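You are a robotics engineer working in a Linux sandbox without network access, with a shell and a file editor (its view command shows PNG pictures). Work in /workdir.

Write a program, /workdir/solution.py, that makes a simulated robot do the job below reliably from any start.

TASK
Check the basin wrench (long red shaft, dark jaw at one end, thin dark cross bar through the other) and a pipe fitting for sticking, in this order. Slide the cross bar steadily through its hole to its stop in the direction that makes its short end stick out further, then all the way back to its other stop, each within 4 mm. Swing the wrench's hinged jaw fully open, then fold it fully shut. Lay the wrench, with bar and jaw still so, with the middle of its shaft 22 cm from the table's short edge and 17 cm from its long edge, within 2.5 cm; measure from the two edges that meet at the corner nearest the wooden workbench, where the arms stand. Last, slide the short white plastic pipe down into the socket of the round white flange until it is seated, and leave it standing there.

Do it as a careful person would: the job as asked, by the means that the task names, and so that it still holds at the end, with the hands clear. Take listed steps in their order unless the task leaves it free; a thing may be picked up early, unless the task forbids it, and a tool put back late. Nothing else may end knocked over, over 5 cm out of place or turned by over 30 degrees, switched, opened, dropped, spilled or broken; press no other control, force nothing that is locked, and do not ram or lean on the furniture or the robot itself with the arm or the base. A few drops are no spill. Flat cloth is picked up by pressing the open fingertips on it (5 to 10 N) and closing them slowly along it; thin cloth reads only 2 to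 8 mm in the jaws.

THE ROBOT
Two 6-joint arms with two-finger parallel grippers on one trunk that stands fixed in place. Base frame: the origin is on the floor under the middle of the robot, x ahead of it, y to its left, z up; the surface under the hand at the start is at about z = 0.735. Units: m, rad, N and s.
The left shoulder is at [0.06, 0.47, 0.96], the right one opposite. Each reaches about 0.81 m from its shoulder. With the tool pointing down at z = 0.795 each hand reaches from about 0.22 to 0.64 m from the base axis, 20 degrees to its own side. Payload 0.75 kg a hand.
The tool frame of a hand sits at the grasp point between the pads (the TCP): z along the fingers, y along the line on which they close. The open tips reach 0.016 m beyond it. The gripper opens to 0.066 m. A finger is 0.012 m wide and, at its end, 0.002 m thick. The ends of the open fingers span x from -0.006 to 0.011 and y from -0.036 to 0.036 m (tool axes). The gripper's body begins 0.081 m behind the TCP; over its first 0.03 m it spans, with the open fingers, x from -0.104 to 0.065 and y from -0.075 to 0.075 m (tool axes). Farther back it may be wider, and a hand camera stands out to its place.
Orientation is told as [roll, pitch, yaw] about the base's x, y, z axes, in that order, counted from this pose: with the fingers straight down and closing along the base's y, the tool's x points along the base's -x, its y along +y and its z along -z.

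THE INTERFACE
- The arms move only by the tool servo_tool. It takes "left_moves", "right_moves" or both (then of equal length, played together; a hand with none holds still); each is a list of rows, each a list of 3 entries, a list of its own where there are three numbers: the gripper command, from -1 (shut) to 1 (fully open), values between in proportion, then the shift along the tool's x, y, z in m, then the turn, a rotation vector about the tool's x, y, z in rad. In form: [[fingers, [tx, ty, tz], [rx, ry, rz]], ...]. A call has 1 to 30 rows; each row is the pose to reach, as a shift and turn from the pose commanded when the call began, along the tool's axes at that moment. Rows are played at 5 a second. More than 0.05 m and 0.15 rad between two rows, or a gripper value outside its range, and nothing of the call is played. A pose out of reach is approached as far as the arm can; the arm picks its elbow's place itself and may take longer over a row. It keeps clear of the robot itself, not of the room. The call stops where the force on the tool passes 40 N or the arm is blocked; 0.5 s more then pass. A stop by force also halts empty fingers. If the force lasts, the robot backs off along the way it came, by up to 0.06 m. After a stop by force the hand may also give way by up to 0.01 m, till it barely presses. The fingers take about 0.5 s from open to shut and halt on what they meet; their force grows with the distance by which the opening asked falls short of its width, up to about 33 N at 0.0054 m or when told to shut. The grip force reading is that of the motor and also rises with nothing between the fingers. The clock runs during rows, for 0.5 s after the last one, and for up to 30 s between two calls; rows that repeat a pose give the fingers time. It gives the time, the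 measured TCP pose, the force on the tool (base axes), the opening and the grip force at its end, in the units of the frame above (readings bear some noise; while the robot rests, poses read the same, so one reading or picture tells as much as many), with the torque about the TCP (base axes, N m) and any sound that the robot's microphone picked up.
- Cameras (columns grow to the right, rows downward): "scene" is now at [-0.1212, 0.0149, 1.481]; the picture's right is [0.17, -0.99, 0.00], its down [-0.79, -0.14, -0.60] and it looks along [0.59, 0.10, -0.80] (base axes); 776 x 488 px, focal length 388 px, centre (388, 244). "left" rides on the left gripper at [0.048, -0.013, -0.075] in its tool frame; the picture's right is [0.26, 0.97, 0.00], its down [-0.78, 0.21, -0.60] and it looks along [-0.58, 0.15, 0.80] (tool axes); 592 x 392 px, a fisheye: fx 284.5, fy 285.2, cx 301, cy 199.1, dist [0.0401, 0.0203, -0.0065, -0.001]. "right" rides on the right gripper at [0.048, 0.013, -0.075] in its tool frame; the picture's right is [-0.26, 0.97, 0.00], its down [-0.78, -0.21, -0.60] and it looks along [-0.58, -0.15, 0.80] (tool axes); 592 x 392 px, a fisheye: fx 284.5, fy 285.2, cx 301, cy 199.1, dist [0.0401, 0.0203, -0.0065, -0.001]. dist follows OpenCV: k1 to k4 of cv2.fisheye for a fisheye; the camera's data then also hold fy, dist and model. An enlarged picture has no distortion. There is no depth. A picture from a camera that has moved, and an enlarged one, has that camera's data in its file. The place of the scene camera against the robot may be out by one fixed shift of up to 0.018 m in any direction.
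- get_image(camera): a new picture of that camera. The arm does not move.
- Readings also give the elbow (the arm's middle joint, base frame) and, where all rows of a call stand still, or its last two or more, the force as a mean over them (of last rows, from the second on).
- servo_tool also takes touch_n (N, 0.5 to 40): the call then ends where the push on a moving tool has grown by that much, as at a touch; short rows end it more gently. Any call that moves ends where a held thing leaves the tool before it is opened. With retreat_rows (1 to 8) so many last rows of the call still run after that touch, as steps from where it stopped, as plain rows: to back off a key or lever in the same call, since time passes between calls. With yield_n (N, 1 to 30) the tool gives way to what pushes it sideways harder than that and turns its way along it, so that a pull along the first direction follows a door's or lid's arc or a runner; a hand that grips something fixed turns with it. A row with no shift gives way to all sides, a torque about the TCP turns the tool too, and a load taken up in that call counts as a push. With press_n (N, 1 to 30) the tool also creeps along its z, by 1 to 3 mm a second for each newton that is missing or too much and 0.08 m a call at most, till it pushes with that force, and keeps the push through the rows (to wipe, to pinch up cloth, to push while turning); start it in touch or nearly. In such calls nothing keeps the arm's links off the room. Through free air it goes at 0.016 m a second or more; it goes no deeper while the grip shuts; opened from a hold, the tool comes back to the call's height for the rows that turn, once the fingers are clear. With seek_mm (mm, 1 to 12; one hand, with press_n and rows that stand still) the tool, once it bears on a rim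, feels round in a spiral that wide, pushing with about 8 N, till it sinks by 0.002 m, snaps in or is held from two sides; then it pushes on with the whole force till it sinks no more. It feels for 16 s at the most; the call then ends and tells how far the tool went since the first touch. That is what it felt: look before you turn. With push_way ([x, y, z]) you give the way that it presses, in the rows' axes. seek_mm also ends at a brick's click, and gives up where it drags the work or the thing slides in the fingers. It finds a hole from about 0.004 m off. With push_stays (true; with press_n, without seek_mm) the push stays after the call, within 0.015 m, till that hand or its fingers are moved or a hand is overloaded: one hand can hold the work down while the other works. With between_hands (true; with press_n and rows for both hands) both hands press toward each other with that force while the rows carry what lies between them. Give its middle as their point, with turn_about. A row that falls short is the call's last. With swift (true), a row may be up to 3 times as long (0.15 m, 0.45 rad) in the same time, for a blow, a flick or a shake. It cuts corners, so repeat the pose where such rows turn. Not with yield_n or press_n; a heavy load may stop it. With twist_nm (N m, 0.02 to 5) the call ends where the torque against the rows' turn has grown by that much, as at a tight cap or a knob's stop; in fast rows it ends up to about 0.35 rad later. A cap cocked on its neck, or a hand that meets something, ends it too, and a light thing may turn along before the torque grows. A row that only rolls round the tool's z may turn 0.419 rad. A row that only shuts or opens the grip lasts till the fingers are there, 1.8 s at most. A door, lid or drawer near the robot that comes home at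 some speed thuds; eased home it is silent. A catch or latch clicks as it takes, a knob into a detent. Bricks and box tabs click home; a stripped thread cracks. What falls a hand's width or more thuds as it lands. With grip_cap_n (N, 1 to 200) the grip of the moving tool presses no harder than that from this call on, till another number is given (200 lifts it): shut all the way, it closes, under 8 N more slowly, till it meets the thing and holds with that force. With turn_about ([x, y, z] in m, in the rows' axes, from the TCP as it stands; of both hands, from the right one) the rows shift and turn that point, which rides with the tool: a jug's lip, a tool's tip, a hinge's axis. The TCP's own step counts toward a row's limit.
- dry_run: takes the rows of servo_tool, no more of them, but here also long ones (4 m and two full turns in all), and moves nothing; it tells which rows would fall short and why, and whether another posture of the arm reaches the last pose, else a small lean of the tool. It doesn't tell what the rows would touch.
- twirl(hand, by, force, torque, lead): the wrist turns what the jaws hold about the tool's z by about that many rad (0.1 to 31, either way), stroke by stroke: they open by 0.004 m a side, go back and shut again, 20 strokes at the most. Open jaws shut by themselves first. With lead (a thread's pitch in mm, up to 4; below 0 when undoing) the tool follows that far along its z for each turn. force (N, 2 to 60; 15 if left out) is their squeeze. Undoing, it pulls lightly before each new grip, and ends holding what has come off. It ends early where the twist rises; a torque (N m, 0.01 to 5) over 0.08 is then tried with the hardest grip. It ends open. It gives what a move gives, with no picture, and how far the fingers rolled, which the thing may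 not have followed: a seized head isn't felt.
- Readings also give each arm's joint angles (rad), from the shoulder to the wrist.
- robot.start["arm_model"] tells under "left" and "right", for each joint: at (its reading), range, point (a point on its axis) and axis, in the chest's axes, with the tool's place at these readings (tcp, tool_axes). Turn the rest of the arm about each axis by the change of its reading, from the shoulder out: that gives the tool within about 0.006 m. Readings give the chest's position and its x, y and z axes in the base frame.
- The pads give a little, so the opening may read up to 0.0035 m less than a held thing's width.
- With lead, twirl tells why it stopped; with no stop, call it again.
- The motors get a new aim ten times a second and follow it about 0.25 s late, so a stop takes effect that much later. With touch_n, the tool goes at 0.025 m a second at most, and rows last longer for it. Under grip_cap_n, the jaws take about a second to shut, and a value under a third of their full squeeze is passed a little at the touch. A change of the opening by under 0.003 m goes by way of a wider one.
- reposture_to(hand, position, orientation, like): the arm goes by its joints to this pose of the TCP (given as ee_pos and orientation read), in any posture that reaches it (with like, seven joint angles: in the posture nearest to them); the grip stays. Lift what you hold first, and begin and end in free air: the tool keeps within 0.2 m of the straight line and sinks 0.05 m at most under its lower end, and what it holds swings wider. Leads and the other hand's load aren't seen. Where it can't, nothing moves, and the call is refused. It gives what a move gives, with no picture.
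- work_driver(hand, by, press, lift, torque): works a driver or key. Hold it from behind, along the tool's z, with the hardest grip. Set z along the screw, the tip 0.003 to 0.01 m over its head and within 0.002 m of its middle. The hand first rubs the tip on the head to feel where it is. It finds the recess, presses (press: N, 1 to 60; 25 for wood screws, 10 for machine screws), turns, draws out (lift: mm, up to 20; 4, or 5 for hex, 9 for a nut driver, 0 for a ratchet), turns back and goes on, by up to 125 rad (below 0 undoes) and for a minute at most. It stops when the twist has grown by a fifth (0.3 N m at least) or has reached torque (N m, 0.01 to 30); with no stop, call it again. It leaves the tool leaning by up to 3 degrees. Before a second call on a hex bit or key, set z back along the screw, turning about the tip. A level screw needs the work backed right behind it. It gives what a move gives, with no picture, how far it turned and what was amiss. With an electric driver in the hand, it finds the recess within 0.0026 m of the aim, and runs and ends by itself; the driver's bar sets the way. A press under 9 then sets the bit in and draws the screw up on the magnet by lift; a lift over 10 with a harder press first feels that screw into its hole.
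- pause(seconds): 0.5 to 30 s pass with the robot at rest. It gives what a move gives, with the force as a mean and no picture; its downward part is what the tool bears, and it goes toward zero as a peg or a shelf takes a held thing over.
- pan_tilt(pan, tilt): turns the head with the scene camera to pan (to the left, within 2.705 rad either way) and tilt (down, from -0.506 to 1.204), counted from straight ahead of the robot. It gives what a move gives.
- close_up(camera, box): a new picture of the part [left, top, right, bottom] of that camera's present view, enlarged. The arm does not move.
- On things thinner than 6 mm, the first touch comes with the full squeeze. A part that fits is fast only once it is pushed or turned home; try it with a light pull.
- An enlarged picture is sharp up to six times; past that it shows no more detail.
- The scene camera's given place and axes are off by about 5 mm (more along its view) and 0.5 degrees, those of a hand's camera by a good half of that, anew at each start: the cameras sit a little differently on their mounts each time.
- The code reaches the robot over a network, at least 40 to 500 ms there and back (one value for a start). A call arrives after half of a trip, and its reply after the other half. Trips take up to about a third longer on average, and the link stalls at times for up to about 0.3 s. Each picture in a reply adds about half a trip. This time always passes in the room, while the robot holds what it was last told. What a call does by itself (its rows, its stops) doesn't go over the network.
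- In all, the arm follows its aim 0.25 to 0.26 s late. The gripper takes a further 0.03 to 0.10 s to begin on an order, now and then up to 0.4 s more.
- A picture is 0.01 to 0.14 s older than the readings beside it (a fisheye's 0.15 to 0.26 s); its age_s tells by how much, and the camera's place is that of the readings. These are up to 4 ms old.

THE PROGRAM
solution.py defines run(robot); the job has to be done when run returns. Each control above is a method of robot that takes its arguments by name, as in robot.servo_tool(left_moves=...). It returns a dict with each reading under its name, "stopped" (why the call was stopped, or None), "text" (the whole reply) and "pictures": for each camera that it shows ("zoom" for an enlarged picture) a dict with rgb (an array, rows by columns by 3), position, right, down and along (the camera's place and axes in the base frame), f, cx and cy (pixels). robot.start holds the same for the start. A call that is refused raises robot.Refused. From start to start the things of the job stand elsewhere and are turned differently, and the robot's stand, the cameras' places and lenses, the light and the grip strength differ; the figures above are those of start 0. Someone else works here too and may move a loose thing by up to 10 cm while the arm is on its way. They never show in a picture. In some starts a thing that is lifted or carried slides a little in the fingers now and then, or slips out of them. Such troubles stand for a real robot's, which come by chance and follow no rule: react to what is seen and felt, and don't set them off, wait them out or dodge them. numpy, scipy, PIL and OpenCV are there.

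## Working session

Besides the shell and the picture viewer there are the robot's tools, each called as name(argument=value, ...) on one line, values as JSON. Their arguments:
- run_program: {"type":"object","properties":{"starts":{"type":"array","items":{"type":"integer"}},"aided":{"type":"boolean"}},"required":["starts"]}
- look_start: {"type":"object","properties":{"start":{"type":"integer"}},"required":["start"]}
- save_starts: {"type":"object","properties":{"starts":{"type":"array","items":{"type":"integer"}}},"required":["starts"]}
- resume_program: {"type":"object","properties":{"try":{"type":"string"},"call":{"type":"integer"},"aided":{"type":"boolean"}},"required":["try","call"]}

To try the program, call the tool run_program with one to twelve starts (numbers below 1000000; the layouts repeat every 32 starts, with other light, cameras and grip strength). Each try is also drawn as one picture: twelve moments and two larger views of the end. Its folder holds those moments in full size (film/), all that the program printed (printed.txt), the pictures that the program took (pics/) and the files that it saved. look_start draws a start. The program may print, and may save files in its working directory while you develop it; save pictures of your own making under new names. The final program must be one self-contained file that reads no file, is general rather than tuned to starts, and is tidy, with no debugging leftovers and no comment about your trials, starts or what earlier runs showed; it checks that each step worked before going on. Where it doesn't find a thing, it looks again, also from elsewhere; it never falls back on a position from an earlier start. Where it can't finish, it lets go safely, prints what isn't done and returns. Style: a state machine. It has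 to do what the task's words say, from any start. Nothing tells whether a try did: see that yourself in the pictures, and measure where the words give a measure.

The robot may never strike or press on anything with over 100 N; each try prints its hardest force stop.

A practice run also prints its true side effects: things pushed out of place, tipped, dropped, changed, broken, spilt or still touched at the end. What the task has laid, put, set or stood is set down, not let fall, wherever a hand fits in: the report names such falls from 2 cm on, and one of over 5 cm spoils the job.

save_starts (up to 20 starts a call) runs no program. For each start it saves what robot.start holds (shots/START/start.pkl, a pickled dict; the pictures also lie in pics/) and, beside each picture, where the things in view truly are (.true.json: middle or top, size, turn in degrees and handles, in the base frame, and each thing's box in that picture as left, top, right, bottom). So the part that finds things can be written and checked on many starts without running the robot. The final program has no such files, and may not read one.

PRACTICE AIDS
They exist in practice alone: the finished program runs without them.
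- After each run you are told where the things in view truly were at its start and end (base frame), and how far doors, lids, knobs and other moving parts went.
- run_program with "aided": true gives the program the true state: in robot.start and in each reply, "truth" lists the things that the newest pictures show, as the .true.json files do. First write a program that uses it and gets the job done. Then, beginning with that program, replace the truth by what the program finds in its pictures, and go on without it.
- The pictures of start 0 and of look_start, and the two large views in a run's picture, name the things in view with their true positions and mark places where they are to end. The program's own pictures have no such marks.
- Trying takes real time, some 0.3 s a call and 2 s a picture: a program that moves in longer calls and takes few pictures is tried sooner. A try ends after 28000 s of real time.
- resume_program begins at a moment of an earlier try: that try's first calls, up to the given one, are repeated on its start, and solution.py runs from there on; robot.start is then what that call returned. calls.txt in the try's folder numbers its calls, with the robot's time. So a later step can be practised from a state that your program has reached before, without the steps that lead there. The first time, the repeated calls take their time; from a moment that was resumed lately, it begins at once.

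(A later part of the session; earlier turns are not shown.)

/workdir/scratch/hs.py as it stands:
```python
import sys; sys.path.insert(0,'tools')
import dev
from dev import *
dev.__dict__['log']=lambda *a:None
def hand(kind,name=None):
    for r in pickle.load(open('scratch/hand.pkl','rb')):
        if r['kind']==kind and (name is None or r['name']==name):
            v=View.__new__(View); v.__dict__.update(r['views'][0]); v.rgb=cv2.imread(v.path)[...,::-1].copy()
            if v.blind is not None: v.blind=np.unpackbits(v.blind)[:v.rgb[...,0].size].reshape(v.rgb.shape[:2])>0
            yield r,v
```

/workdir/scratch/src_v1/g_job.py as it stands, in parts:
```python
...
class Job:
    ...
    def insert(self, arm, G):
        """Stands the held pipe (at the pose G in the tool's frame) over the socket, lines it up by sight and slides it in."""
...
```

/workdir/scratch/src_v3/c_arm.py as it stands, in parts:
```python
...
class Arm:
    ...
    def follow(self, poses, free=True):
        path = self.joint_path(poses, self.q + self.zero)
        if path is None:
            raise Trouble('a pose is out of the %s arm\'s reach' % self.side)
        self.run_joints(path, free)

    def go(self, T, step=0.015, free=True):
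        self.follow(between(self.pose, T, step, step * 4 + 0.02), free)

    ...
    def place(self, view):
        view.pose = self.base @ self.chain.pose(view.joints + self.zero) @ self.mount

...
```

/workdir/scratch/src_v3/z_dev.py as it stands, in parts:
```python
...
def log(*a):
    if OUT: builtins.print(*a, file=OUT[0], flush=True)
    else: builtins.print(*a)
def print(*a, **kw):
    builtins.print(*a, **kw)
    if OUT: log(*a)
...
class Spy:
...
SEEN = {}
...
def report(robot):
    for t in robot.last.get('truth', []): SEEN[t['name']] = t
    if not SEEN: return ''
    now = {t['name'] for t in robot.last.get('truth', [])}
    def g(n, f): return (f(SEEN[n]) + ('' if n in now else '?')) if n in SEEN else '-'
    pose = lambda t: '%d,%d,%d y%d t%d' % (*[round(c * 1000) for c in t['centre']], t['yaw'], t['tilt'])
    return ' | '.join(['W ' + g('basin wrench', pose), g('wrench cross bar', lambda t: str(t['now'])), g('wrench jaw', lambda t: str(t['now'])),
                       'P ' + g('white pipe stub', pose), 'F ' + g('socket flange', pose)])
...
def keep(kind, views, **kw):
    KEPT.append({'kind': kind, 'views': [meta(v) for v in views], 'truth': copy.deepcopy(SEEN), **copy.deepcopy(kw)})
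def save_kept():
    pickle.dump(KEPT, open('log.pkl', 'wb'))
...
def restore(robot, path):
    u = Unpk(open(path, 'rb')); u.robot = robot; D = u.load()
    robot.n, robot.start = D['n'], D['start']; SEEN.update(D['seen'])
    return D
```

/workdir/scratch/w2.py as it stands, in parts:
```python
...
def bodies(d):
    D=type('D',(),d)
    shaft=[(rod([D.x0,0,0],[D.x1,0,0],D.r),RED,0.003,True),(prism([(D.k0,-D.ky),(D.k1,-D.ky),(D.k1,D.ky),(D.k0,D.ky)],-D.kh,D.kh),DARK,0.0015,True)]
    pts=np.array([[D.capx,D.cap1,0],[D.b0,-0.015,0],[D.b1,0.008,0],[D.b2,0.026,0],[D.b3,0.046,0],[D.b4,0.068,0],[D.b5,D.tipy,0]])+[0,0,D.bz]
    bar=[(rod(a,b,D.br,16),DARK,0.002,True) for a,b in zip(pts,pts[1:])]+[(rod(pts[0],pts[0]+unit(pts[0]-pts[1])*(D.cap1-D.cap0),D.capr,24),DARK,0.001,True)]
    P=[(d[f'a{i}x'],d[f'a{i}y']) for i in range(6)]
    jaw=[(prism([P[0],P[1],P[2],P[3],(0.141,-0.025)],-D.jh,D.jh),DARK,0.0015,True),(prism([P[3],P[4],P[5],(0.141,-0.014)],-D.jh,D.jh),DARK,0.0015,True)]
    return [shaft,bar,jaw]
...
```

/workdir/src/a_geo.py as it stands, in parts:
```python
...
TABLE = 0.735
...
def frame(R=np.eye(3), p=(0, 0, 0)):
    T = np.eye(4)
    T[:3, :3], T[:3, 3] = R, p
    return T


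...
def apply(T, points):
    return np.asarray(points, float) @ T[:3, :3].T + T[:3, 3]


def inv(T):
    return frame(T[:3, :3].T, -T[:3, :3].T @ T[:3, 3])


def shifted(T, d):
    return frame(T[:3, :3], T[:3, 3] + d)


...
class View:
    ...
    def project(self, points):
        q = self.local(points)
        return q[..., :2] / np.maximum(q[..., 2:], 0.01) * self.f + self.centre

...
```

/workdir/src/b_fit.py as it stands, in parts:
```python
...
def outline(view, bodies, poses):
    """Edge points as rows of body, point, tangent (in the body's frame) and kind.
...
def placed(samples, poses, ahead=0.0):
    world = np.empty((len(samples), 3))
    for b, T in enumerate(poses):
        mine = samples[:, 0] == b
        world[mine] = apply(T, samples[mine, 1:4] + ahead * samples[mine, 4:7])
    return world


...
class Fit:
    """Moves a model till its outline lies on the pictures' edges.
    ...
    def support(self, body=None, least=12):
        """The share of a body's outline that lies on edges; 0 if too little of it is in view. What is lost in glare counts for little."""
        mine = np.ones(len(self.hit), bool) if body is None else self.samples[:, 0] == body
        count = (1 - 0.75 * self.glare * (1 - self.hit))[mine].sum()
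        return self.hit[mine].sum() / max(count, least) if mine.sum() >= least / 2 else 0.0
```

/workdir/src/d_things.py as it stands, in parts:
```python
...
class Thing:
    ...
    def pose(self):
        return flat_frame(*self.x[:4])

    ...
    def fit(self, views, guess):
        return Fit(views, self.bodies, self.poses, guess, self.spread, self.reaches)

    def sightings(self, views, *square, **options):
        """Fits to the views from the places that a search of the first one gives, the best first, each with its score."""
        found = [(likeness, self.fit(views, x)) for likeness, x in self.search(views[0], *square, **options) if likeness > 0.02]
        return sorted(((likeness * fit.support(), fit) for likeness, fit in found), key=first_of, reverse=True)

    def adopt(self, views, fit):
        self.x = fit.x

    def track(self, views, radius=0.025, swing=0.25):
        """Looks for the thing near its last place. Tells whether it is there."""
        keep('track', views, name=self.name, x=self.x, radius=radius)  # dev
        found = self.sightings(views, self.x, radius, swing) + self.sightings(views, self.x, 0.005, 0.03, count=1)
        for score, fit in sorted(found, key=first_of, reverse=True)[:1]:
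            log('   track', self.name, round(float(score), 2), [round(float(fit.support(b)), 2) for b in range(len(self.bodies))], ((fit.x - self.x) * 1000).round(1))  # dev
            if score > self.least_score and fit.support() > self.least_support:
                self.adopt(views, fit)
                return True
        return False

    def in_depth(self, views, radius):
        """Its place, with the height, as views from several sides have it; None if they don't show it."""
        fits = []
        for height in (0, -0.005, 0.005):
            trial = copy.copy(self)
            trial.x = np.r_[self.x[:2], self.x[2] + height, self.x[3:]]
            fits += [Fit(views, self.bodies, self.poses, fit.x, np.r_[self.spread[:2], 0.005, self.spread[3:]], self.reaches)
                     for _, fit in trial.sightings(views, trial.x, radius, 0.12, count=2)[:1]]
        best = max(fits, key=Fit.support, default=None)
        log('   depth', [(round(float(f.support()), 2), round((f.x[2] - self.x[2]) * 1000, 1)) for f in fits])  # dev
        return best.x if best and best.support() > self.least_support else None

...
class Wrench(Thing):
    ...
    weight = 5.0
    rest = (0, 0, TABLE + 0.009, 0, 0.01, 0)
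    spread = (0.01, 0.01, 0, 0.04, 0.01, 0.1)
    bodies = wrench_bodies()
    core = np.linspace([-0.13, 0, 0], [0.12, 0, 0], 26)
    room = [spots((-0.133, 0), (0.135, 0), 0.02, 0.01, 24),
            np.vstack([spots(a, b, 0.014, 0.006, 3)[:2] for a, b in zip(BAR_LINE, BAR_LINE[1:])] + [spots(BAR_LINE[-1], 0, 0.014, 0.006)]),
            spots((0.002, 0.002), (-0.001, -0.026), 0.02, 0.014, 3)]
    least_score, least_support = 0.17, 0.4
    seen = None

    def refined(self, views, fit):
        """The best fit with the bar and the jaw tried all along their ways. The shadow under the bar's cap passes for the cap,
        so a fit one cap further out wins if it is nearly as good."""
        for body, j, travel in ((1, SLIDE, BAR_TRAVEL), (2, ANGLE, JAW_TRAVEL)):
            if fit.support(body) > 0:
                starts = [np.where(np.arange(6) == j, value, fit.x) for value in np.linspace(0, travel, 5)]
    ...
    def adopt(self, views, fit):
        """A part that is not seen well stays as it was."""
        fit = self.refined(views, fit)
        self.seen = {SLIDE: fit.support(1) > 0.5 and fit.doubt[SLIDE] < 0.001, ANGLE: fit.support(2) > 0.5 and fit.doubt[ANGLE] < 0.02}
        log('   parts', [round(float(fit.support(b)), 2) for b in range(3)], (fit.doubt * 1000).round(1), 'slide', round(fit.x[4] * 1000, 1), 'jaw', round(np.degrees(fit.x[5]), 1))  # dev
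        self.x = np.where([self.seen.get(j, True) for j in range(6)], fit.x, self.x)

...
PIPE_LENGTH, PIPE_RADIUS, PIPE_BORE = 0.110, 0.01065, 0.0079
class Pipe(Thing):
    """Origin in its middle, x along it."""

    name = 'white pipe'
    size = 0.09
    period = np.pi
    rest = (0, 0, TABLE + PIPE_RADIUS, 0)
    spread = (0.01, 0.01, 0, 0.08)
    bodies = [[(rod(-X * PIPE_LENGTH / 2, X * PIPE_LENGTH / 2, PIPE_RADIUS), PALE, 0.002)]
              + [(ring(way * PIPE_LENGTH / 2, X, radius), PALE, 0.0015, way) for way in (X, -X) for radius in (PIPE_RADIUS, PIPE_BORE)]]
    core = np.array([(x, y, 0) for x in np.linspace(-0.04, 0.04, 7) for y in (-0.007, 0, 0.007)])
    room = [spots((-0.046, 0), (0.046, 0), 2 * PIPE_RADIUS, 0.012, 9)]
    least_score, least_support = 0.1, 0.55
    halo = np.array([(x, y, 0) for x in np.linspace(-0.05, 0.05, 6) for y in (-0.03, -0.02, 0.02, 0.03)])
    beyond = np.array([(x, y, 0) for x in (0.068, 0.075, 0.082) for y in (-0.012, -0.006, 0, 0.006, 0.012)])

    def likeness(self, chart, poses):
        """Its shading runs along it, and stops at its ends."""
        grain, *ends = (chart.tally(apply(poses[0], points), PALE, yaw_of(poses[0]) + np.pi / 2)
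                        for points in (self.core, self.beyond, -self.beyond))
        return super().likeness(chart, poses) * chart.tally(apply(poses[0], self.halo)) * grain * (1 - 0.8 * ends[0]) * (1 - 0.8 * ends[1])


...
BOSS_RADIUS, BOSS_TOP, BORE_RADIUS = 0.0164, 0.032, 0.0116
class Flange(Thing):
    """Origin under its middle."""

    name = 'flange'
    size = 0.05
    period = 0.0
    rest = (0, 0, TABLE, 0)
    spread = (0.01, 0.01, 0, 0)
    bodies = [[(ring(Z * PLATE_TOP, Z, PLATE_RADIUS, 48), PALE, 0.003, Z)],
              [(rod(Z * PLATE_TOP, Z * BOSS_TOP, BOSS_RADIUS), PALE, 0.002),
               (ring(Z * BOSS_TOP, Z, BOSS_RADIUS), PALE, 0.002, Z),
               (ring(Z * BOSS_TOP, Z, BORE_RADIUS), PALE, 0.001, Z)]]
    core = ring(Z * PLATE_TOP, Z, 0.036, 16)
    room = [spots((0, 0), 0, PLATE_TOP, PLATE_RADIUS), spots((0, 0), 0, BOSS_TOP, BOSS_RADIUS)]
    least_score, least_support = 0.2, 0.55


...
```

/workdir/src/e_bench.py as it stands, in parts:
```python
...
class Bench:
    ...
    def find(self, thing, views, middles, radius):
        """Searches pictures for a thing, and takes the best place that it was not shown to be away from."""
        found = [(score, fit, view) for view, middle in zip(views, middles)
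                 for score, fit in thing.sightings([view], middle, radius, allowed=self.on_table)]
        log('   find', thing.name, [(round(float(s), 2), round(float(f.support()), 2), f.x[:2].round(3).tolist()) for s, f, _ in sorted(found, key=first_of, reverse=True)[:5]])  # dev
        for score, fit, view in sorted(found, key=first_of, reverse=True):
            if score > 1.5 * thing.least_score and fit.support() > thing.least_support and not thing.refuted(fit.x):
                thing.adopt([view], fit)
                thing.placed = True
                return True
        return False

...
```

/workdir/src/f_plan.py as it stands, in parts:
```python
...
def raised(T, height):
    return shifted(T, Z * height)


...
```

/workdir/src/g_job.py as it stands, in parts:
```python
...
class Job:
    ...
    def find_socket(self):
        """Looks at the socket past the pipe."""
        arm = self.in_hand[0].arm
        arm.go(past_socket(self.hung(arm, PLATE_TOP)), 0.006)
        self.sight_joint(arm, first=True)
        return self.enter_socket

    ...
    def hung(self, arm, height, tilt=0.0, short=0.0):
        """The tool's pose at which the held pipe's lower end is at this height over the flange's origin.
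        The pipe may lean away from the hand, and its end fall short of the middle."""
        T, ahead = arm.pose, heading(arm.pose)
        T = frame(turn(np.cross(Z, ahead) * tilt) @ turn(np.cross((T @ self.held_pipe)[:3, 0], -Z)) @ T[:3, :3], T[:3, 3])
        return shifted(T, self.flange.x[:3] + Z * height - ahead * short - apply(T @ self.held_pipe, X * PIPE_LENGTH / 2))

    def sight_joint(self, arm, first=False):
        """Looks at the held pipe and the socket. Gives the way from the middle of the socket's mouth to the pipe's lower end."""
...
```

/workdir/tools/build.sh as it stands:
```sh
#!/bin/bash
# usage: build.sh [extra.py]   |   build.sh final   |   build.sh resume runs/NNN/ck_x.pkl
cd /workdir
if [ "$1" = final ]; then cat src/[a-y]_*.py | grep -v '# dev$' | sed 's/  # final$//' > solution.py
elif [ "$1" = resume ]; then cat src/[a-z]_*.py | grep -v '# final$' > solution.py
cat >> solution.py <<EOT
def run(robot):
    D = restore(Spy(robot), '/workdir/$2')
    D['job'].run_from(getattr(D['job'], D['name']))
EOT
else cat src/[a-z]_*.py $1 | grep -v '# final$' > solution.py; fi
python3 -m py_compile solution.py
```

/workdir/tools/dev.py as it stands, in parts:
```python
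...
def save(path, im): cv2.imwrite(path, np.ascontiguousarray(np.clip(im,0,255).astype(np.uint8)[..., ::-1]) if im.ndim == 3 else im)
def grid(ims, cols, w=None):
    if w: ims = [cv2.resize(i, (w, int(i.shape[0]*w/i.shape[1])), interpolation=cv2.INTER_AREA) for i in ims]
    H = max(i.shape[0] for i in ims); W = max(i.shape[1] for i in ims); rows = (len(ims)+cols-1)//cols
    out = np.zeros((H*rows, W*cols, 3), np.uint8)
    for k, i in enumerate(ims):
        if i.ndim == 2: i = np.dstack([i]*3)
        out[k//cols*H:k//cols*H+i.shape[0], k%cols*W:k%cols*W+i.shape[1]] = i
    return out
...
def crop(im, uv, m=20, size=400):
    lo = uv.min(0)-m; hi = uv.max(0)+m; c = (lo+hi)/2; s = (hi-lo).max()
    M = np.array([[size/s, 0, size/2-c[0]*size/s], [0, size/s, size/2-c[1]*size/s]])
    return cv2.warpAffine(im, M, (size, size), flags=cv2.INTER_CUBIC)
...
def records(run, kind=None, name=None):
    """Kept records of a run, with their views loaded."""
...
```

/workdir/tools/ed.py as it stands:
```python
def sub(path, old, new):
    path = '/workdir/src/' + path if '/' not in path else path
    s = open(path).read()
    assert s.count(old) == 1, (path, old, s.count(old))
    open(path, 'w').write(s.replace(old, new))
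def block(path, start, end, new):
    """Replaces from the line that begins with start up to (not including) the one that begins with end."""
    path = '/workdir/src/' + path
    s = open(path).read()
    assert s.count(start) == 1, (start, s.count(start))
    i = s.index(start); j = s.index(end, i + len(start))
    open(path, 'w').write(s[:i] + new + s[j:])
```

```bash
cd /workdir; cat > scratch/ed1.py <<'EOF'
import sys; sys.path.insert(0,'tools')
from ed import *
block('src/d_things.py', "    def track(self, views, radius=0.025, swing=0.25):", "    def in_depth(", '''    def track(self, views):
        """Looks for the thing near its last place. Tells whether it is there."""
        keep('track', views, name=self.name, x=self.x, radius=0.025)  # dev
        found = self.sightings(views, self.x, 0.025, 0.25) + self.sightings(views, self.x, 0.005, 0.03, count=1)
        fits = [fit for score, fit in found if score > self.least_score / 2 and fit.support() > self.least_support]
        log('   track', self.name, [(round(float(score), 2), round(float(fit.support()), 2), ((fit.x - self.x)[:4] * 1000).round().tolist()) for score, fit in sorted(found, key=lambda f: -f[1].support())[:1]])  # dev
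        if fits:
            self.adopt(views, max(fits, key=Fit.support))
        return bool(fits)

''')
sub('src/d_things.py', "least_score, least_support = 0.17, 0.4", "least_score, least_support = 0.26, 0.4")
sub('src/d_things.py', "least_score, least_support = 0.1, 0.55", "least_score, least_support = 0.15, 0.55")
sub('src/d_things.py', "least_score, least_support = 0.2, 0.55", "least_score, least_support = 0.3, 0.55")
sub('src/e_bench.py', "score > 1.5 * thing.least_score", "score > thing.least_score")
EOF
cat tools/ed.py; python3 scratch/ed1.py; grep -n "track(" src/*.py
cat > scratch/p7.py <<'EOF'
import sys; sys.path.insert(0,'scratch')
from hs import *
rng=np.random.default_rng(0)
for name,cls in (('white pipe',Pipe),('flange',Flange)):
  for r,v in hand('track',name):
    th=cls(); th.x=r['x'].copy()
    ok=th.track([v]); s='%s %s %d %s |'%(r['run'][1:3],r['run'][9:],ok,((th.x-r['x'])[[0,1,3]]*1000).round())
    for k in range(3):
        a=rng.uniform(0,7); d=rng.uniform(0.05,0.08)
        th=cls(); th.x=r['x']+[d*np.cos(a),d*np.sin(a),0,0]; x0=th.x.copy()
        if th.track([v]):
            f=th.fit([v],th.x); s+=' FALSE(%s sup %.2f n %d)'%(((th.x-r['x'])[[0,1,3]]*1000).round(),f.support(),len(f.hit))
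    print(s,flush=True)
EOF
time python3 scratch/p7.py
```

```text
def sub(path, old, new):
    path = '/workdir/src/' + path if '/' not in path else path
    s = open(path).read()
    assert s.count(old) == 1, (path, old, s.count(old))
    open(path, 'w').write(s.replace(old, new))
def block(path, start, end, new):
    """Replaces from the line that begins with start up to (not including) the one that begins with end."""
    path = '/workdir/src/' + path
    s = open(path).read()
    assert s.count(start) == 1, (start, s.count(start))
    i = s.index(start); j = s.index(end, i + len(start))
    open(path, 'w').write(s[:i] + new + s[j:])
src/d_things.py:111:    def track(self, views, radius=0.025, swing=0.25):
src/e_bench.py:77:        return thing.placed and thing.track([self.look(thing.x, thing.size + 0.01)])
src/g_job.py:125:        seen = wrench.track([arm.look()]) or self.bench.confirm(wrench)
src/g_job.py:283:            if wrench.track([self.look_from(arm, T)]) and wrench.seen[j]:
src/g_job.py:329:            if not thing.track([self.look_from(arm, raised(T, HOVER))]):
src/g_job.py:383:        if not (wrench.track([plan.arm.look()]) and wrench.seen[j]):
src/g_job.py:436:        if not thing.track([arm.look()]):
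30 1 1 [1. 1. 2.] | FALSE([  1. -34.   5.] sup 0.62 n 221)
30 18 1 [2. 1. 5.] |
30 22 1 [ -2.   1. -11.] |
31 2 1 [ 0.  1. -2.] |
31 28 1 [1. 3. 5.] |
31 28 1 [0. 3. 5.] |
31 5 1 [-1.  1. 26.] |
31 5 1 [ 3.  2. -1.] |
31 5 1 [1. 2. 1.] | FALSE([ 28.   9. -46.] sup 0.77 n 209)
31 7 1 [ -2.   2. -27.] | FALSE([ 1. 30.  2.] sup 0.59 n 221)
32 10 1 [ 3.  1. 10.] |
32 13 1 [-2. -1. -0.] |
32 16 1 [ 3.  1. -1.] |
32 24 1 [ 3. -1. -4.] |
32 31 1 [1. 0. 5.] |
32 37 1 [ 2.  2. -3.] | FALSE([55. -1. -6.] sup 0.77 n 95) FALSE([55. -1. -6.] sup 0.77 n 95)
32 4 1 [ -1.   2. -32.] |
32 8 1 [1. 5. 3.] | FALSE([-32.  38.  -1.] sup 0.80 n 109) FALSE([-54.  13.  39.] sup 0.77 n 105)
32 8 1 [-1. -1. 12.] |
35 11 1 [ 0.  0. 13.] | FALSE([27. -3. -4.] sup 0.65 n 143) FALSE([27. -3. -4.] sup 0.65 n 143)
35 11 1 [-3.  3. 11.] |
35 11 1 [0. 1. 1.] |
35 12 1 [ 1. -0.  4.] |
35 12 0 [0. 0. 0.] |
35 12 1 [ -0.  -2. -24.] |
35 12 1 [-1. -2. 51.] |
35 12 1 [-1. -0. 21.] |
35 12 1 [  0.  -2. -15.] |
35 12 1 [ 1. -6.  8.] | FALSE([  81.  -29. -134.] sup 0.51 n 61)
35 12 1 [ 0. -2.  0.] | FALSE([  78.  -40. -192.] sup 0.69 n 50) FALSE([ -6. -72.  55.] sup 0.61 n 42)
35 13 1 [-1. -1.  1.] |
35 13 1 [ 2.  0. -7.] |
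35 13 1 [ -0.  -0. -18.] |
35 13 1 [ 1. -0. 23.] |
35 13 1 [ 3.  0. 67.] | FALSE([-16. -65.  84.] sup 0.72 n 85)
35 15 0 [0. 0. 0.] |
35 15 0 [0. 0. 0.] |
35 15 0 [0. 0. 0.] |
35 15 1 [ -0.  -1. -24.] |
35 17 1 [  1.   1. -17.] |
35 4 1 [-3. -0. -0.] |
30 1 1 [1. 1. 0.] |
30 1 1 [-0.  2.  0.] |
30 22 1 [-0.  2.  0.] |
30 22 1 [2. 1. 0.] |
31 2 1 [-0.  1.  0.] |
31 2 1 [-1. -0.  0.] |
31 7 1 [-0.  0.  0.] |
31 7 1 [ 0. -2.  0.] |
32 10 1 [1. 5. 0.] |
32 10 1 [0. 1. 0.] |
32 24 1 [ 2. -2.  0.] |
32 24 1 [-2. -2.  0.] |
32 37 1 [-0.  2.  0.] |
32 37 1 [1. 0. 0.] |
35 15 1 [-0. -1.  0.] |
35 15 1 [ 0. -1.  0.] |
35 17 1 [-1.  0.  0.] |
35 17 1 [-0. -0.  0.] |Traceback (most recent call last):
  File "/workdir/scratch/ed1.py", line 3, in <module>
    block('src/d_things.py', "    def track(self, views, radius=0.025, swing=0.25):", "    def in_depth(", '''    def track(self, views):
    ~~~~~^^^^^^^^^^^^^^^^^^^^^^^^^^^^^^^^^^^^^^^^^^^^^^^^^^^^^^^^^^^^^^^^^^^^^^^^^^^^^^^^^^^^^^^^^^^^^^^^^^^^^^^^^^^^^^^^^^^^^^^^^^^^^^^^
            """Looks for the thing near its last place. Tells whether it is there."""
            ^^^^^^^^^^^^^^^^^^^^^^^^^^^^^^^^^^^^^^^^^^^^^^^^^^^^^^^^^^^^^^^^^^^^^^^^^
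    ...<7 lines>...
    
    
    ''')
    ^^^^
  File "/workdir/tools/ed.py", line 9, in block
    s = open(path).read()
        ~~~~^^^^^^
FileNotFoundError: [Errno 2] No such file or directory: '/workdir/src/src/d_things.py'

real	0m44.576s
user	0m45.305s
sys	0m1.544s
```

```bash
cd /workdir; sed -i "s#block('src/#block('#; s#sub('src/#sub('#" scratch/ed1.py; python3 scratch/ed1.py; sed -i 's/for name,cls in (.*/for name,cls in (("white pipe",Pipe),):/' scratch/p7.py; time python3 scratch/p7.py
```

```text
30 1 1 [1. 1. 2.] | FALSE([  1. -29.   4.] sup 0.67 n 221)
30 18 1 [2. 1. 5.] |
30 22 1 [ -2.   1. -11.] | FALSE([ -8. -31. -39.] sup 0.60 n 221)
31 2 1 [ 0.  1. -2.] |
31 28 1 [1. 3. 5.] |
31 28 1 [0. 3. 5.] |
31 5 1 [-1.  1. 26.] |
31 5 1 [ 3.  2. -1.] |
31 5 1 [1. 2. 1.] | FALSE([46. 16.  3.] sup 0.76 n 123) FALSE([ 28.   9. -46.] sup 0.77 n 209)
31 7 1 [ -2.   2. -27.] | FALSE([ 1. 30.  2.] sup 0.59 n 221)
32 10 1 [2. 2. 8.] |
32 13 1 [-2. -1. -0.] | FALSE([-37.  -1. -50.] sup 0.61 n 75) FALSE([-48. -44.  57.] sup 0.77 n 49)
32 16 1 [ 3.  1. -1.] |
32 24 1 [ 3. -1. -4.] |
32 31 1 [ 2. -1. 10.] |
32 37 1 [ 2.  2. -3.] | FALSE([55. -1. -6.] sup 0.77 n 95) FALSE([55. -1. -6.] sup 0.77 n 95)
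32 4 1 [ -1.   2. -32.] | FALSE([34. 62. 71.] sup 0.63 n 88)
32 8 1 [ 1.  5. 21.] | FALSE([-32.  38.  -1.] sup 0.80 n 109) FALSE([-54.  13.  39.] sup 0.77 n 105)
32 8 1 [-1. -1. 12.] |
35 11 1 [  2.  -3. -60.] | FALSE([27. -3. -4.] sup 0.65 n 143) FALSE([23. -3. -3.] sup 0.65 n 143)
35 11 1 [-3.  3. 11.] |
35 11 1 [0. 1. 1.] |
35 12 1 [ 1. -0.  4.] |
35 12 1 [-3.  3. 37.] |
35 12 1 [ -0.  -2. -19.] |
35 12 1 [  0.  -1. -10.] |
35 12 1 [-1. -0. 21.] |
35 12 1 [  0.  -2. -15.] |
35 12 1 [ 1. -6.  8.] | FALSE([  81.  -29. -134.] sup 0.51 n 61)
35 12 1 [ 0. -2.  0.] | FALSE([  78.  -40. -192.] sup 0.69 n 50) FALSE([-12. -66.  -5.] sup 0.62 n 48)
35 13 1 [-1. -1.  1.] |
35 13 1 [ 2.  0. -7.] |
35 13 1 [ -0.  -0. -18.] |
35 13 1 [ 1. -0. 23.] |
35 13 1 [ 3.  0. 67.] | FALSE([-16. -65.  84.] sup 0.72 n 85)
35 15 1 [ 2.  0. 17.] |
35 15 1 [ -0.  -1. -22.] |
35 15 1 [  0.  -1. -14.] |
35 15 1 [ -0.  -1. -24.] |
35 17 1 [  1.   1. -17.] |
35 4 1 [-3. -0. -0.] | FALSE([31. 61. 56.] sup 0.62 n 91)
real	0m33.556s
user	0m34.214s
sys	0m0.990s
```

```bash
cd /workdir; cat tools/ins.sh; for r in 035_start11 035_start13; do echo $r; grep -n -E "==|off |  in |Trouble" runs/$r/out.txt | sed -n '/seat_pipe/,$p' | cut -c1-150; done; ls runs/035_start11 runs/035_start13
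```

```text
#!/bin/bash
r=$(ls -d /workdir/runs/${1:-}* | tail -1); echo $r
sed -n '/== find_socket/,$p' $r/out.txt | grep -v -E "down|track|parts|off goal" | sed -e 's/W [-0-9,]* y[-0-9]* t[0-9]*?* | [-0-9.]*?* | [-0-9.]*?* |//' | awk '/^   pipe/{p=$(NF-1)" "$NF; next} /^   socket/{s=$0; sub("   socket","",s); next} /^   off/{print $0, "pipe",p,s; next} {print}' | tr -s ' ' | cut -c1-160
035_start11
114:== seat_pipe W 417,44,745 y51 t0 | 0.0 | 0.0 | P 427,-100,746 y173 t0 | F 472,14,751 y145 t0
121:== find_socket W 417,44,745 y51 t0 | 0.0 | 0.0 | P 490,18,834 y87 t90 | F 472,14,751 y145 t0
124:   off [21.6  6.3 20.2] side 1.2  P 493,20,843 y166 t90 | F 472,14,751 y145 t0
125:== enter_socket W 417,44,745 y51 t0 | 0.0 | 0.0 | P 493,20,843 y166 t90 | F 472,14,751 y145 t0
128:   off [-3.9 -1.2  5.8] side -0.2  P 481,17,826 y20 t75 | F 472,14,751 y145 t0
131:   off [ 2.1  2.4 -1. ] side -1.6  P 484,18,820 y18 t80 | F 475,15,751 y145 t0
132:== find_socket W 417,44,745 y51 t0 | 0.0 | 0.0 | P 483,19,854 y16 t80 | F 475,15,751 y145 t0
135:   off [17.2  7.6 17.3] side -1.6  P 492,21,839 y28 t90 | F 475,15,751 y145 t0
136:== enter_socket W 417,44,745 y51 t0 | 0.0 | 0.0 | P 492,21,839 y28 t90 | F 475,15,751 y145 t0
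139:   off [-2.5 -1.4  6.4] side 0.5  P 485,16,827 y19 t76 | F 475,15,751 y145 t0
142:   off [ 2.6  2.6 -1.4] side -1.6  P 487,19,820 y18 t80 | F 478,16,751 y145 t0
143:== find_socket W 417,44,745 y51 t0 | 0.0 | 0.0 | P 485,21,853 y16 t80 | F 478,16,751 y145 t0
146:   off [18.6  7.9 18.6] side -1.3  P 496,22,841 y152 t90 | F 478,16,751 y145 t0
147:== enter_socket W 417,44,745 y51 t0 | 0.0 | 0.0 | P 496,22,841 y152 t90 | F 478,16,751 y145 t0
150:   off [-2.2 -1.4  7.5] side 0.5  P 489,18,828 y19 t76 | F 478,16,751 y145 t0
153:   off [ 1.6  2.2 -1.6] side -1.5  P 490,20,819 y18 t79 | F 480,16,751 y146 t0
154:== find_socket W 417,44,745 y51 t0 | 0.0 | 0.0 | P 489,20,854 y16 t80 | F 480,16,751 y146 t0
157:   off [18.5  8.9 17.6] side -2.1  P 498,24,839 y166 t90 | F 480,16,751 y146 t0
158:== enter_socket W 417,44,745 y51 t0 | 0.0 | 0.0 | P 498,24,839 y166 t90 | F 480,16,751 y146 t0
161:   off [-2.5 -1.1  7.2] side 0.1  P 491,19,827 y19 t76 | F 480,16,751 y146 t0
164:   off [ 1.1  2.7 -1.1] side -2.2  P 492,21,820 y20 t80 | F 483,17,751 y147 t0
165:== find_socket W 417,44,745 y51 t0 | 0.0 | 0.0 | P 492,22,854 y19 t80 | F 483,17,751 y147 t0
168:   off [18.8  8.  18.3] side -1.2  P 502,24,840 y-175 t90 | F 483,17,751 y147 t0
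169:== enter_socket W 417,44,745 y51 t0 | 0.0 | 0.0 | P 502,24,840 y-175 t90 | F 483,17,751 y147 t0
172:   off [-1.  -1.3  7.4] side 0.8  P 495,20,828 y19 t76 | F 483,17,751 y147 t0
175:   off [ 1.   2.8 -2.1] side -2.3  P 494,21,819 y19 t80 | F 485,17,751 y147 t0
176:== push_home W 417,44,745 y51 t0 | 0.0 | 0.0 | P 494,21,819 y19 t80 | F 485,17,751 y147 t0
177:   in [0.2 0.7 1.  0.4 1.4 1. ] W 417,44,745 y51 t0 | 0.0 | 0.0 | P 484,16,809 y156 t90 | F 484,16,751 y147 t0
178:   in [ 0.5  1.3 -0.1  0.1 -2.7 -0. ] W 417,44,745 y51 t0 | 0.0 | 0.0 | P 484,16,796 y-179 t90 | F 484,16,751 y147 t0
179:== check_all W 417,44,745 y51 t0 | 0.0 | 0.0 | P 484,16,796 y104 t90 | F 484,16,751 y147 t0
183:off goal [2.9 3.1]
035_start13
110:== seat_pipe W 375,73,745 y95 t0 | 0.0 | 0.0 | P 438,-64,746 y-138 t0 | F 438,71,751 y30 t0
121:== seat_pipe W 375,73,745 y95 t0 | 0.0 | 0.0 | P 440,-64,746 y-104 t0 | F 438,71,751 y30 t0
128:== find_socket W 375,73,745 y95 t0 | 0.0 | 0.0 | P 444,91,836 y141 t89 | F 438,71,751 y30 t0
131:   off [ 5.2 19.6 18.4] side 1.1  P 442,92,839 y155 t90 | F 438,71,751 y30 t0
132:== enter_socket W 375,73,745 y95 t0 | 0.0 | 0.0 | P 442,92,839 y155 t90 | F 438,71,751 y30 t0
135:   off [-0.6 -2.3  6.9] side -0.2  P 440,83,826 y79 t75 | F 438,71,751 y30 t0
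138:   off [ 1.1  2.  -1.6] side 0.7  P 442,84,819 y80 t79 | F 440,74,751 y29 t0
139:== find_socket W 375,73,745 y95 t0 | 0.0 | 0.0 | P 442,84,853 y80 t80 | F 441,73,751 y29 t0
142:   off [ 3.6 17.7 16.7] side -0.3  P 444,92,838 y100 t90 | F 441,73,751 y29 t0
143:== enter_socket W 375,73,745 y95 t0 | 0.0 | 0.0 | P 444,92,838 y100 t90 | F 441,73,751 y29 t0
145:Trouble: the pipe is not in the fingers as it should be
146:== recover W 375,73,745 y95 t0 | 0.0 | 0.0 | P 444,84,825 y80 t75 | F 441,73,751 y29 t0
147:== survey W 375,73,745 y95 t0 | 0.0 | 0.0 | P 443,-64,746 y-105 t0 | F 441,73,751 y29 t0
161:== seat_pipe W 375,73,745 y95 t0 | 0.0 | 0.0 | P 443,-64,746 y-105 t0 | F 441,73,751 y29 t0
168:== find_socket W 375,73,745 y95 t0 | 0.0 | 0.0 | P 445,95,836 y-90 t92 | F 441,73,751 y29 t0
171:   off [ 5.6 24.1 20.4] side 0.4  P 445,96,845 y-95 t93 | F 441,73,751 y29 t0
172:== enter_socket W 375,73,745 y95 t0 | 0.0 | 0.0 | P 445,96,845 y-95 t93 | F 441,73,751 y29 t0
175:   off [-1.5 -0.1  5.8] side -1.5  P 443,84,826 y71 t78 | F 441,73,751 y29 t0
178:   off [-1.2 -2.8  8. ] side -0.5  P 444,85,827 y80 t75 | F 441,73,751 y29 t0
181:   off [ 1.2  0.8 -1. ] side 1.0  P 447,86,819 y81 t79 | F 445,77,751 y28 t0
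182:== find_socket W 375,73,745 y95 t0 | 0.0 | 0.0 | P 449,86,855 y82 t79 | F 445,77,751 y28 t0
184:Trouble: the pipe is not in the fingers as it should be
185:== recover W 375,73,745 y95 t0 | 0.0 | 0.0 | P 448,96,838 y106 t89 | F 445,77,751 y28 t0
186:== survey W 375,73,745 y95 t0 | 0.0 | 0.0 | P 446,-62,746 y-107 t0 | F 445,77,751 y28 t0
200:== seat_pipe W 375,73,745 y95 t0 | 0.0 | 0.0 | P 446,-62,746 y-107 t0 | F 445,77,751 y28 t0
207:== find_socket W 375,73,745 y95 t0 | 0.0 | 0.0 | P 461,88,836 y-19 t90 | F 445,77,751 y28 t0
210:   off [17.2 10.7 22.6] side 2.8  P 463,90,844 y-94 t90 | F 445,77,751 y28 t0
211:== enter_socket W 375,73,745 y95 t0 | 0.0 | 0.0 | P 463,90,844 y-94 t90 | F 445,77,751 y28 t0
214:   off [-4.  -1.1  6.4] side -1.8  P 453,86,825 y37 t76 | F 445,77,751 y28 t0
217:   off [-3.2 -2.2  4.9] side -0.3  P 454,85,824 y39 t76 | F 445,77,751 y28 t0
220:   off [-1.5  0.5 -4. ] side -1.3  P 455,87,816 y39 t80 | F 448,81,751 y28 t0
221:== push_home W 375,73,745 y95 t0 | 0.0 | 0.0 | P 455,87,816 y39 t80 | F 448,81,751 y28 t0
222:   in [ 0.4  1.7  3.6  6.  -3.5 -0.7] W 375,73,745 y95 t0 | 0.0 | 0.0 | P 449,81,811 y-111 t91 | F 449,82,751 y28 t0
223:   in [-1.1  2.2  1.   3.5 -8.1  6.6] W 375,73,745 y95 t0 | 0.0 | 0.0 | P 448,82,796 y-134 t91 | F 448,82,751 y29 t0
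224:== check_all W 375,73,745 y95 t0 | 0.0 | 0.0 | P 449,83,796 y132 t90 | F 449,83,751 y29 t0
228:off goal [-2.9  2.1]
runs/035_start11:
calls.txt
ck_050_survey.pkl
ck_056_slide_bar_out.pkl
ck_089_slide_bar_back.pkl
ck_103_swing_jaw.pkl
ck_120_lay_wrench.pkl
ck_159_check_wrench.pkl
ck_162_survey.pkl
ck_168_seat_pipe.pkl
ck_180_find_socket.pkl
ck_182_enter_socket.pkl
ck_188_find_socket.pkl
ck_190_enter_socket.pkl
ck_196_find_socket.pkl
ck_198_enter_socket.pkl
ck_204_find_socket.pkl
ck_206_enter_socket.pkl
ck_212_find_socket.pkl
ck_214_enter_socket.pkl
ck_219_push_home.pkl
ck_226_check_all.pkl
film
film.png
log.pkl
out.txt
pics
printed.txt
solution.py
trace.txt

runs/035_start13:
calls.txt
ck_050_survey.pkl
ck_056_slide_bar_out.pkl
ck_070_slide_bar_out.pkl
ck_084_slide_bar_back.pkl
ck_098_swing_jaw.pkl
ck_115_lay_wrench.pkl
ck_133_check_wrench.pkl
ck_143_survey.pkl
ck_150_seat_pipe.pkl
ck_169_seat_pipe.pkl
ck_180_find_socket.pkl
ck_182_enter_socket.pkl
ck_188_find_socket.pkl
ck_190_enter_socket.pkl
ck_202_survey.pkl
ck_210_seat_pipe.pkl
ck_221_find_socket.pkl
ck_223_enter_socket.pkl
ck_231_find_socket.pkl
ck_242_survey.pkl
ck_250_seat_pipe.pkl
ck_262_find_socket.pkl
ck_264_enter_socket.pkl
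ck_271_push_home.pkl
ck_278_check_all.pkl
film
film.png
log.pkl
out.txt
pics
printed.txt
solution.py
trace.txt
```

```bash
cd /workdir; cat > scratch/e1.py <<'EOF'
CK = '/workdir/runs/035_start11/ck_180_find_socket.pkl'
VAR = {
 'B': [(-7, .25, 3), (-4, .25, 3), (-2, .25, 3), (-1, .25, 2.5), (-.6, .25, 1), (-.3, .25, -.5), (0, .25, -2), (.7, .24, -3), (1.5, .22, -3.7), (2.5, .2, -4.2), (4, .17, -4.5), (6, .14, -4.5), (8, .1, -4.5)],
 'C': [(-8, .36, 3.5), (-5, .36, 3.5), (-3, .36, 3.5), (-1.5, .36, 3), (-1, .36, 1), (-.7, .35, -1), (-.3, .33, -2.5), (.5, .3, -3.3), (1.5, .26, -4), (2.5, .22, -4.5), (4, .18, -5), (6, .14, -5), (8, .1, -5)],
}
def true_off(robot):
    report(robot); p, f = SEEN['white pipe stub'], SEEN['socket flange']
    t, y = np.radians([p['tilt'], p['yaw']])
    return (np.array(p['centre']) - 0.055 * np.array([np.cos(t) * np.cos(y), np.cos(t) * np.sin(y), np.sin(t)]) - np.r_[f['centre'][:2], 0.767]) * 1000
def attempt(job, rows, dz=0, dy=0):
    arm = job.in_hand[0].arm
    rows = np.array(rows, float) * [0.001, 1, 0.001]
    job.find_socket()
    d, tilt, short = rows[0]
    arm.go(job.hung(arm, BOSS_TOP - d + 0.008, tilt, short), 0.005)
    for k in range(5):
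        arm.go(job.hung(arm, BOSS_TOP - d, tilt, short), 0.004)
        off = job.sight_joint(arm)
        if abs(off @ arm.pose[:3, 1]) < 0.001: break
    F0 = np.array(SEEN['socket flange']['centre']); t0 = true_off(job.robot)
    arm.follow([shifted(job.hung(arm, BOSS_TOP - d, tilt, short), Z * dz / 1000 + arm.pose[:3, 1] * dy / 1000) for d, tilt, short in rows[1:]], free=False)
    end = apply(arm.pose @ job.held_pipe, X * PIPE_LENGTH / 2)
    depth = TABLE + BOSS_TOP - end[2]
    t1 = true_off(job.robot); F1 = np.array(SEEN['socket flange']['centre'])
    home = job.flange.x.copy()
    job.flange.x = np.r_[end[:2], job.flange.x[2:]]
    T = job.hung(arm, BOSS_TOP - 0.014)
    arm.go(T, 0.002, free=False)
    lag = arm.pose[2, 3] - T[2, 3]
    res = 'looks %d viserr %s depth %.1f true %s moved %s lag %.1f' % (k + 1, (off * 1000 - t0).round(1), depth * 1000, t1.round(1), ((F1 - F0) * 1000)[:2].round(), lag * 1000)
    if lag < 0.007:
        job.flange.x = home
        arm.go(job.hung(arm, BOSS_TOP - 0.014), 0.002, free=False)
    arm.go(raised(arm.pose, 0.04), 0.004)
    return res
def run(robot):
    D = restore(Spy(robot), CK); job = D['job']
    for dz, dy in ((0, 0), (0, 0), (1.5, 0), (-1.5, 0), (0, 1.5), (0, -1.5)):
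        for name, rows in VAR.items():
            try: print(name, dz, dy, attempt(job, rows, dz, dy))
            except Trouble as t:
                print(name, t); arm = job.in_hand[0].arm; arm.go(raised(arm.pose, 0.03), 0.004)
    save_kept()
EOF
tools/build.sh scratch/e1.py
```

```text
(no output)
```

resume_program(try="035_start11", call=180, aided=true)

```text
start 11: the program ran to its end; ended at 638 s after 118 calls; force stops 0; side effects: pvc stub is still touched; picture: runs/036_start11/film.png
truly, at the start (base frame, m): wrench cross bar middle [0.235, 0.009, 0.744], slid to 0.008 (shut 0.0, open 0.03); wrench jaw middle [0.454, 0.176, 0.746], turned to 0.2 degrees (shut 0.0, open 60.0); basin wrench middle [0.346, 0.08, 0.745], turned 46.0 degrees; white pipe stub middle [0.348, -0.066, 0.746], turned -176.0 degrees; socket flange middle [0.47, 0.016, 0.751], turned 144.0 degrees; bagged supply tube middle [0.379, 0.251, 0.745], turned 43.0 degrees; rubber eraser block middle [0.552, -0.177, 0.747], turned 35.0 degrees; brad box middle [0.604, 0.317, 0.746], turned 108.0 degrees; square key middle [0.58, -0.175, 0.742], turned -56.0 degrees; rubber stopper middle [0.574, -0.202, 0.746], turned 45.0 degrees; dark nut middle [0.588, -0.166, 0.741], turned 45.0 degrees; carpenter pencil middle [0.604, -0.139, 0.741], turned 27.0 degrees; brass slug middle [0.6, -0.157, 0.741], turned 45.0 degrees; steel coupler middle [0.604, -0.177, 0.744], turned 45.0 degrees; rubber washer middle [0.623, -0.156, 0.74], turned 45.0 degrees; large roller wheel middle [0.537, 0.104, 0.747], turned to 0.7 degrees (shut 0.0, open 360.0)
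truly, at the end (base frame, m): wrench cross bar middle [0.307, -0.031, 0.744], slid to 0.0 (shut 0.0, open 0.03); wrench jaw middle [0.518, 0.147, 0.746], turned to -0.0 degrees (shut 0.0, open 60.0); basin wrench middle [0.417, 0.044, 0.745], turned 51.0 degrees; white pipe stub middle [0.505, 0.033, 0.867], turned 74.0 degrees; socket flange middle [0.499, 0.023, 0.751], turned 149.0 degrees; large roller wheel middle [0.537, 0.104, 0.747], turned to 0.7 degrees (shut 0.0, open 360.0); midget wrench pouch middle [0.622, 0.021, 0.738], turned 44.0 degrees; spline roller middle [0.625, 0.099, 0.747], turned -3.0 degrees; amber screwdriver middle [0.638, -0.074, 0.751], turned -134.0 degrees; carpenter pencil middle [0.604, -0.139, 0.741], turned 27.0 degrees; half-inch wrench middle [0.689, -0.042, 0.741], turned 45.0 degrees; rubber eraser block middle [0.552, -0.177, 0.747], turned 35.0 degrees; brass slug middle [0.6, -0.157, 0.741], turned 45.0 degrees; thin wrench middle [0.695, -0.052, 0.745], turned 41.0 degrees; dark nut middle [0.588, -0.166, 0.741], turned 45.0 degrees; square key middle [0.58, -0.175, 0.742], turned -56.0 degrees
truly, parts that move: wrench cross bar slides from 0 (shut) to 30 (open) mm: 8 at the start, -0 to 30 on the way, 0 at the end; wrench jaw turns from 0 (shut) to 60 (open) degrees: 0.2 at the start, -0 to 60 on the way, -0 at the end; large roller wheel turns from 0 (shut) to 360 (open) degrees: 0.7 at the start, 0.7 to 0.7 on the way, 0.7 at the end
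B 0 0 looks 1 viserr [-1.2  1.1  0. ] depth -0.8 true [2.3 3.  1.2] moved [4. 0.] lag 13.7
C 0 0 looks 1 viserr [-1.4  1.3  0.3] depth -0.5 true [4.4 3.7 1.2] moved [3. 0.] lag 13.5
B 0 0 looks 2 viserr [-1.8  1.7 -0.1] depth 6.9 true [-0.3 -0.3 -6.7] moved [5. 2.] lag -2.3
C 0 0 looks 1 viserr [-1.3  2.1  0.2] depth -0.8 true [3.5 3.2 1.3] moved [ 4. -1.] lag 13.6
B 1.5 0 looks 1 viserr [-0.1  2.1  0.1] depth -0.7 true [2.6 4.  1.3] moved [ 2. -1.] lag 13.6
C 1.5 0 looks 2 viserr [ 0.7  2.6 -0.4] depth -0.4 true [3.8 2.5 1.3] moved [ 1. -1.] lag 13.5
B -1.5 0 looks 1 viserr [ 1.6  3.1 -1.2] depth 3.1 true [-1.  -1.  -2.6] moved [3. 2.] lag 1.6
C -1.5 0 looks 4 viserr [ 1.1  8.  -0.9] depth -0.2 true [ 2.1 -3.1  1.4] moved [2. 0.] lag 13.1
B 0 1.5 looks 5 viserr [ 4.3  5.7 -2.6] depth 0.3 true [ 1.6 -5.2  1.5] moved [0. 1.] lag 13.0
C 0 1.5 looks 1 viserr [ 1.9  5.9 -2.6] depth 0.1 true [ 4.5 -2.1  1.5] moved [0. 0.] lag 12.9
B 0 -1.5 looks 1 viserr [ 3.   6.3 -2.2] depth 0.8 true [ 1.7 -1.4  0.5] moved [0. 0.] lag 12.2
C 0 -1.5 looks 2 viserr [ 2.1  5.4 -3.1] depth 0.3 true [2.7 0.7 1.5] moved [0. 0.] lag 12.5
```

```bash
cd /workdir; tools/ins.sh 036 | head -60; cat > scratch/i1.py <<'EOF'
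import sys; sys.path.insert(0,'tools')
import dev
from dev import *
run=sys.argv[1]; idx=list(map(int,sys.argv[2:]))
R=records(run,'insert'); ims=[]
for i in idx:
    r=R[i]; v=r['views'][0]; im=cv2.resize(v.rgb,None,fx=2,fy=2,interpolation=cv2.INTER_CUBIC)
    P=v.pose@inv(r['mount'])@r['G']; F=frame(p=r['socket'])
    s=outline(v,Flange.bodies+[Pipe.bodies[0]],[F,F,P]); uv=v.project(placed(s,[F,F,P]))*2+0.5
    for p,b in zip(uv,s[:,0]): cv2.circle(im,tuple(p.round().astype(int).tolist()),2,(255,0,0) if b==2 else (0,160,0),-1)
    c=v.project(r['socket']+Z*BOSS_TOP)*2
    ims.append(crop(im,np.array([c-230,c+230]),0,480))
save('scratch/o.png',grid(ims,3)); print(len(R), v.rgb.shape)
EOF
python3 scratch/i1.py 036 0 1 3 6 19 24
```

```text
/workdir/runs/036_start11
34 (592, 592, 3)
```

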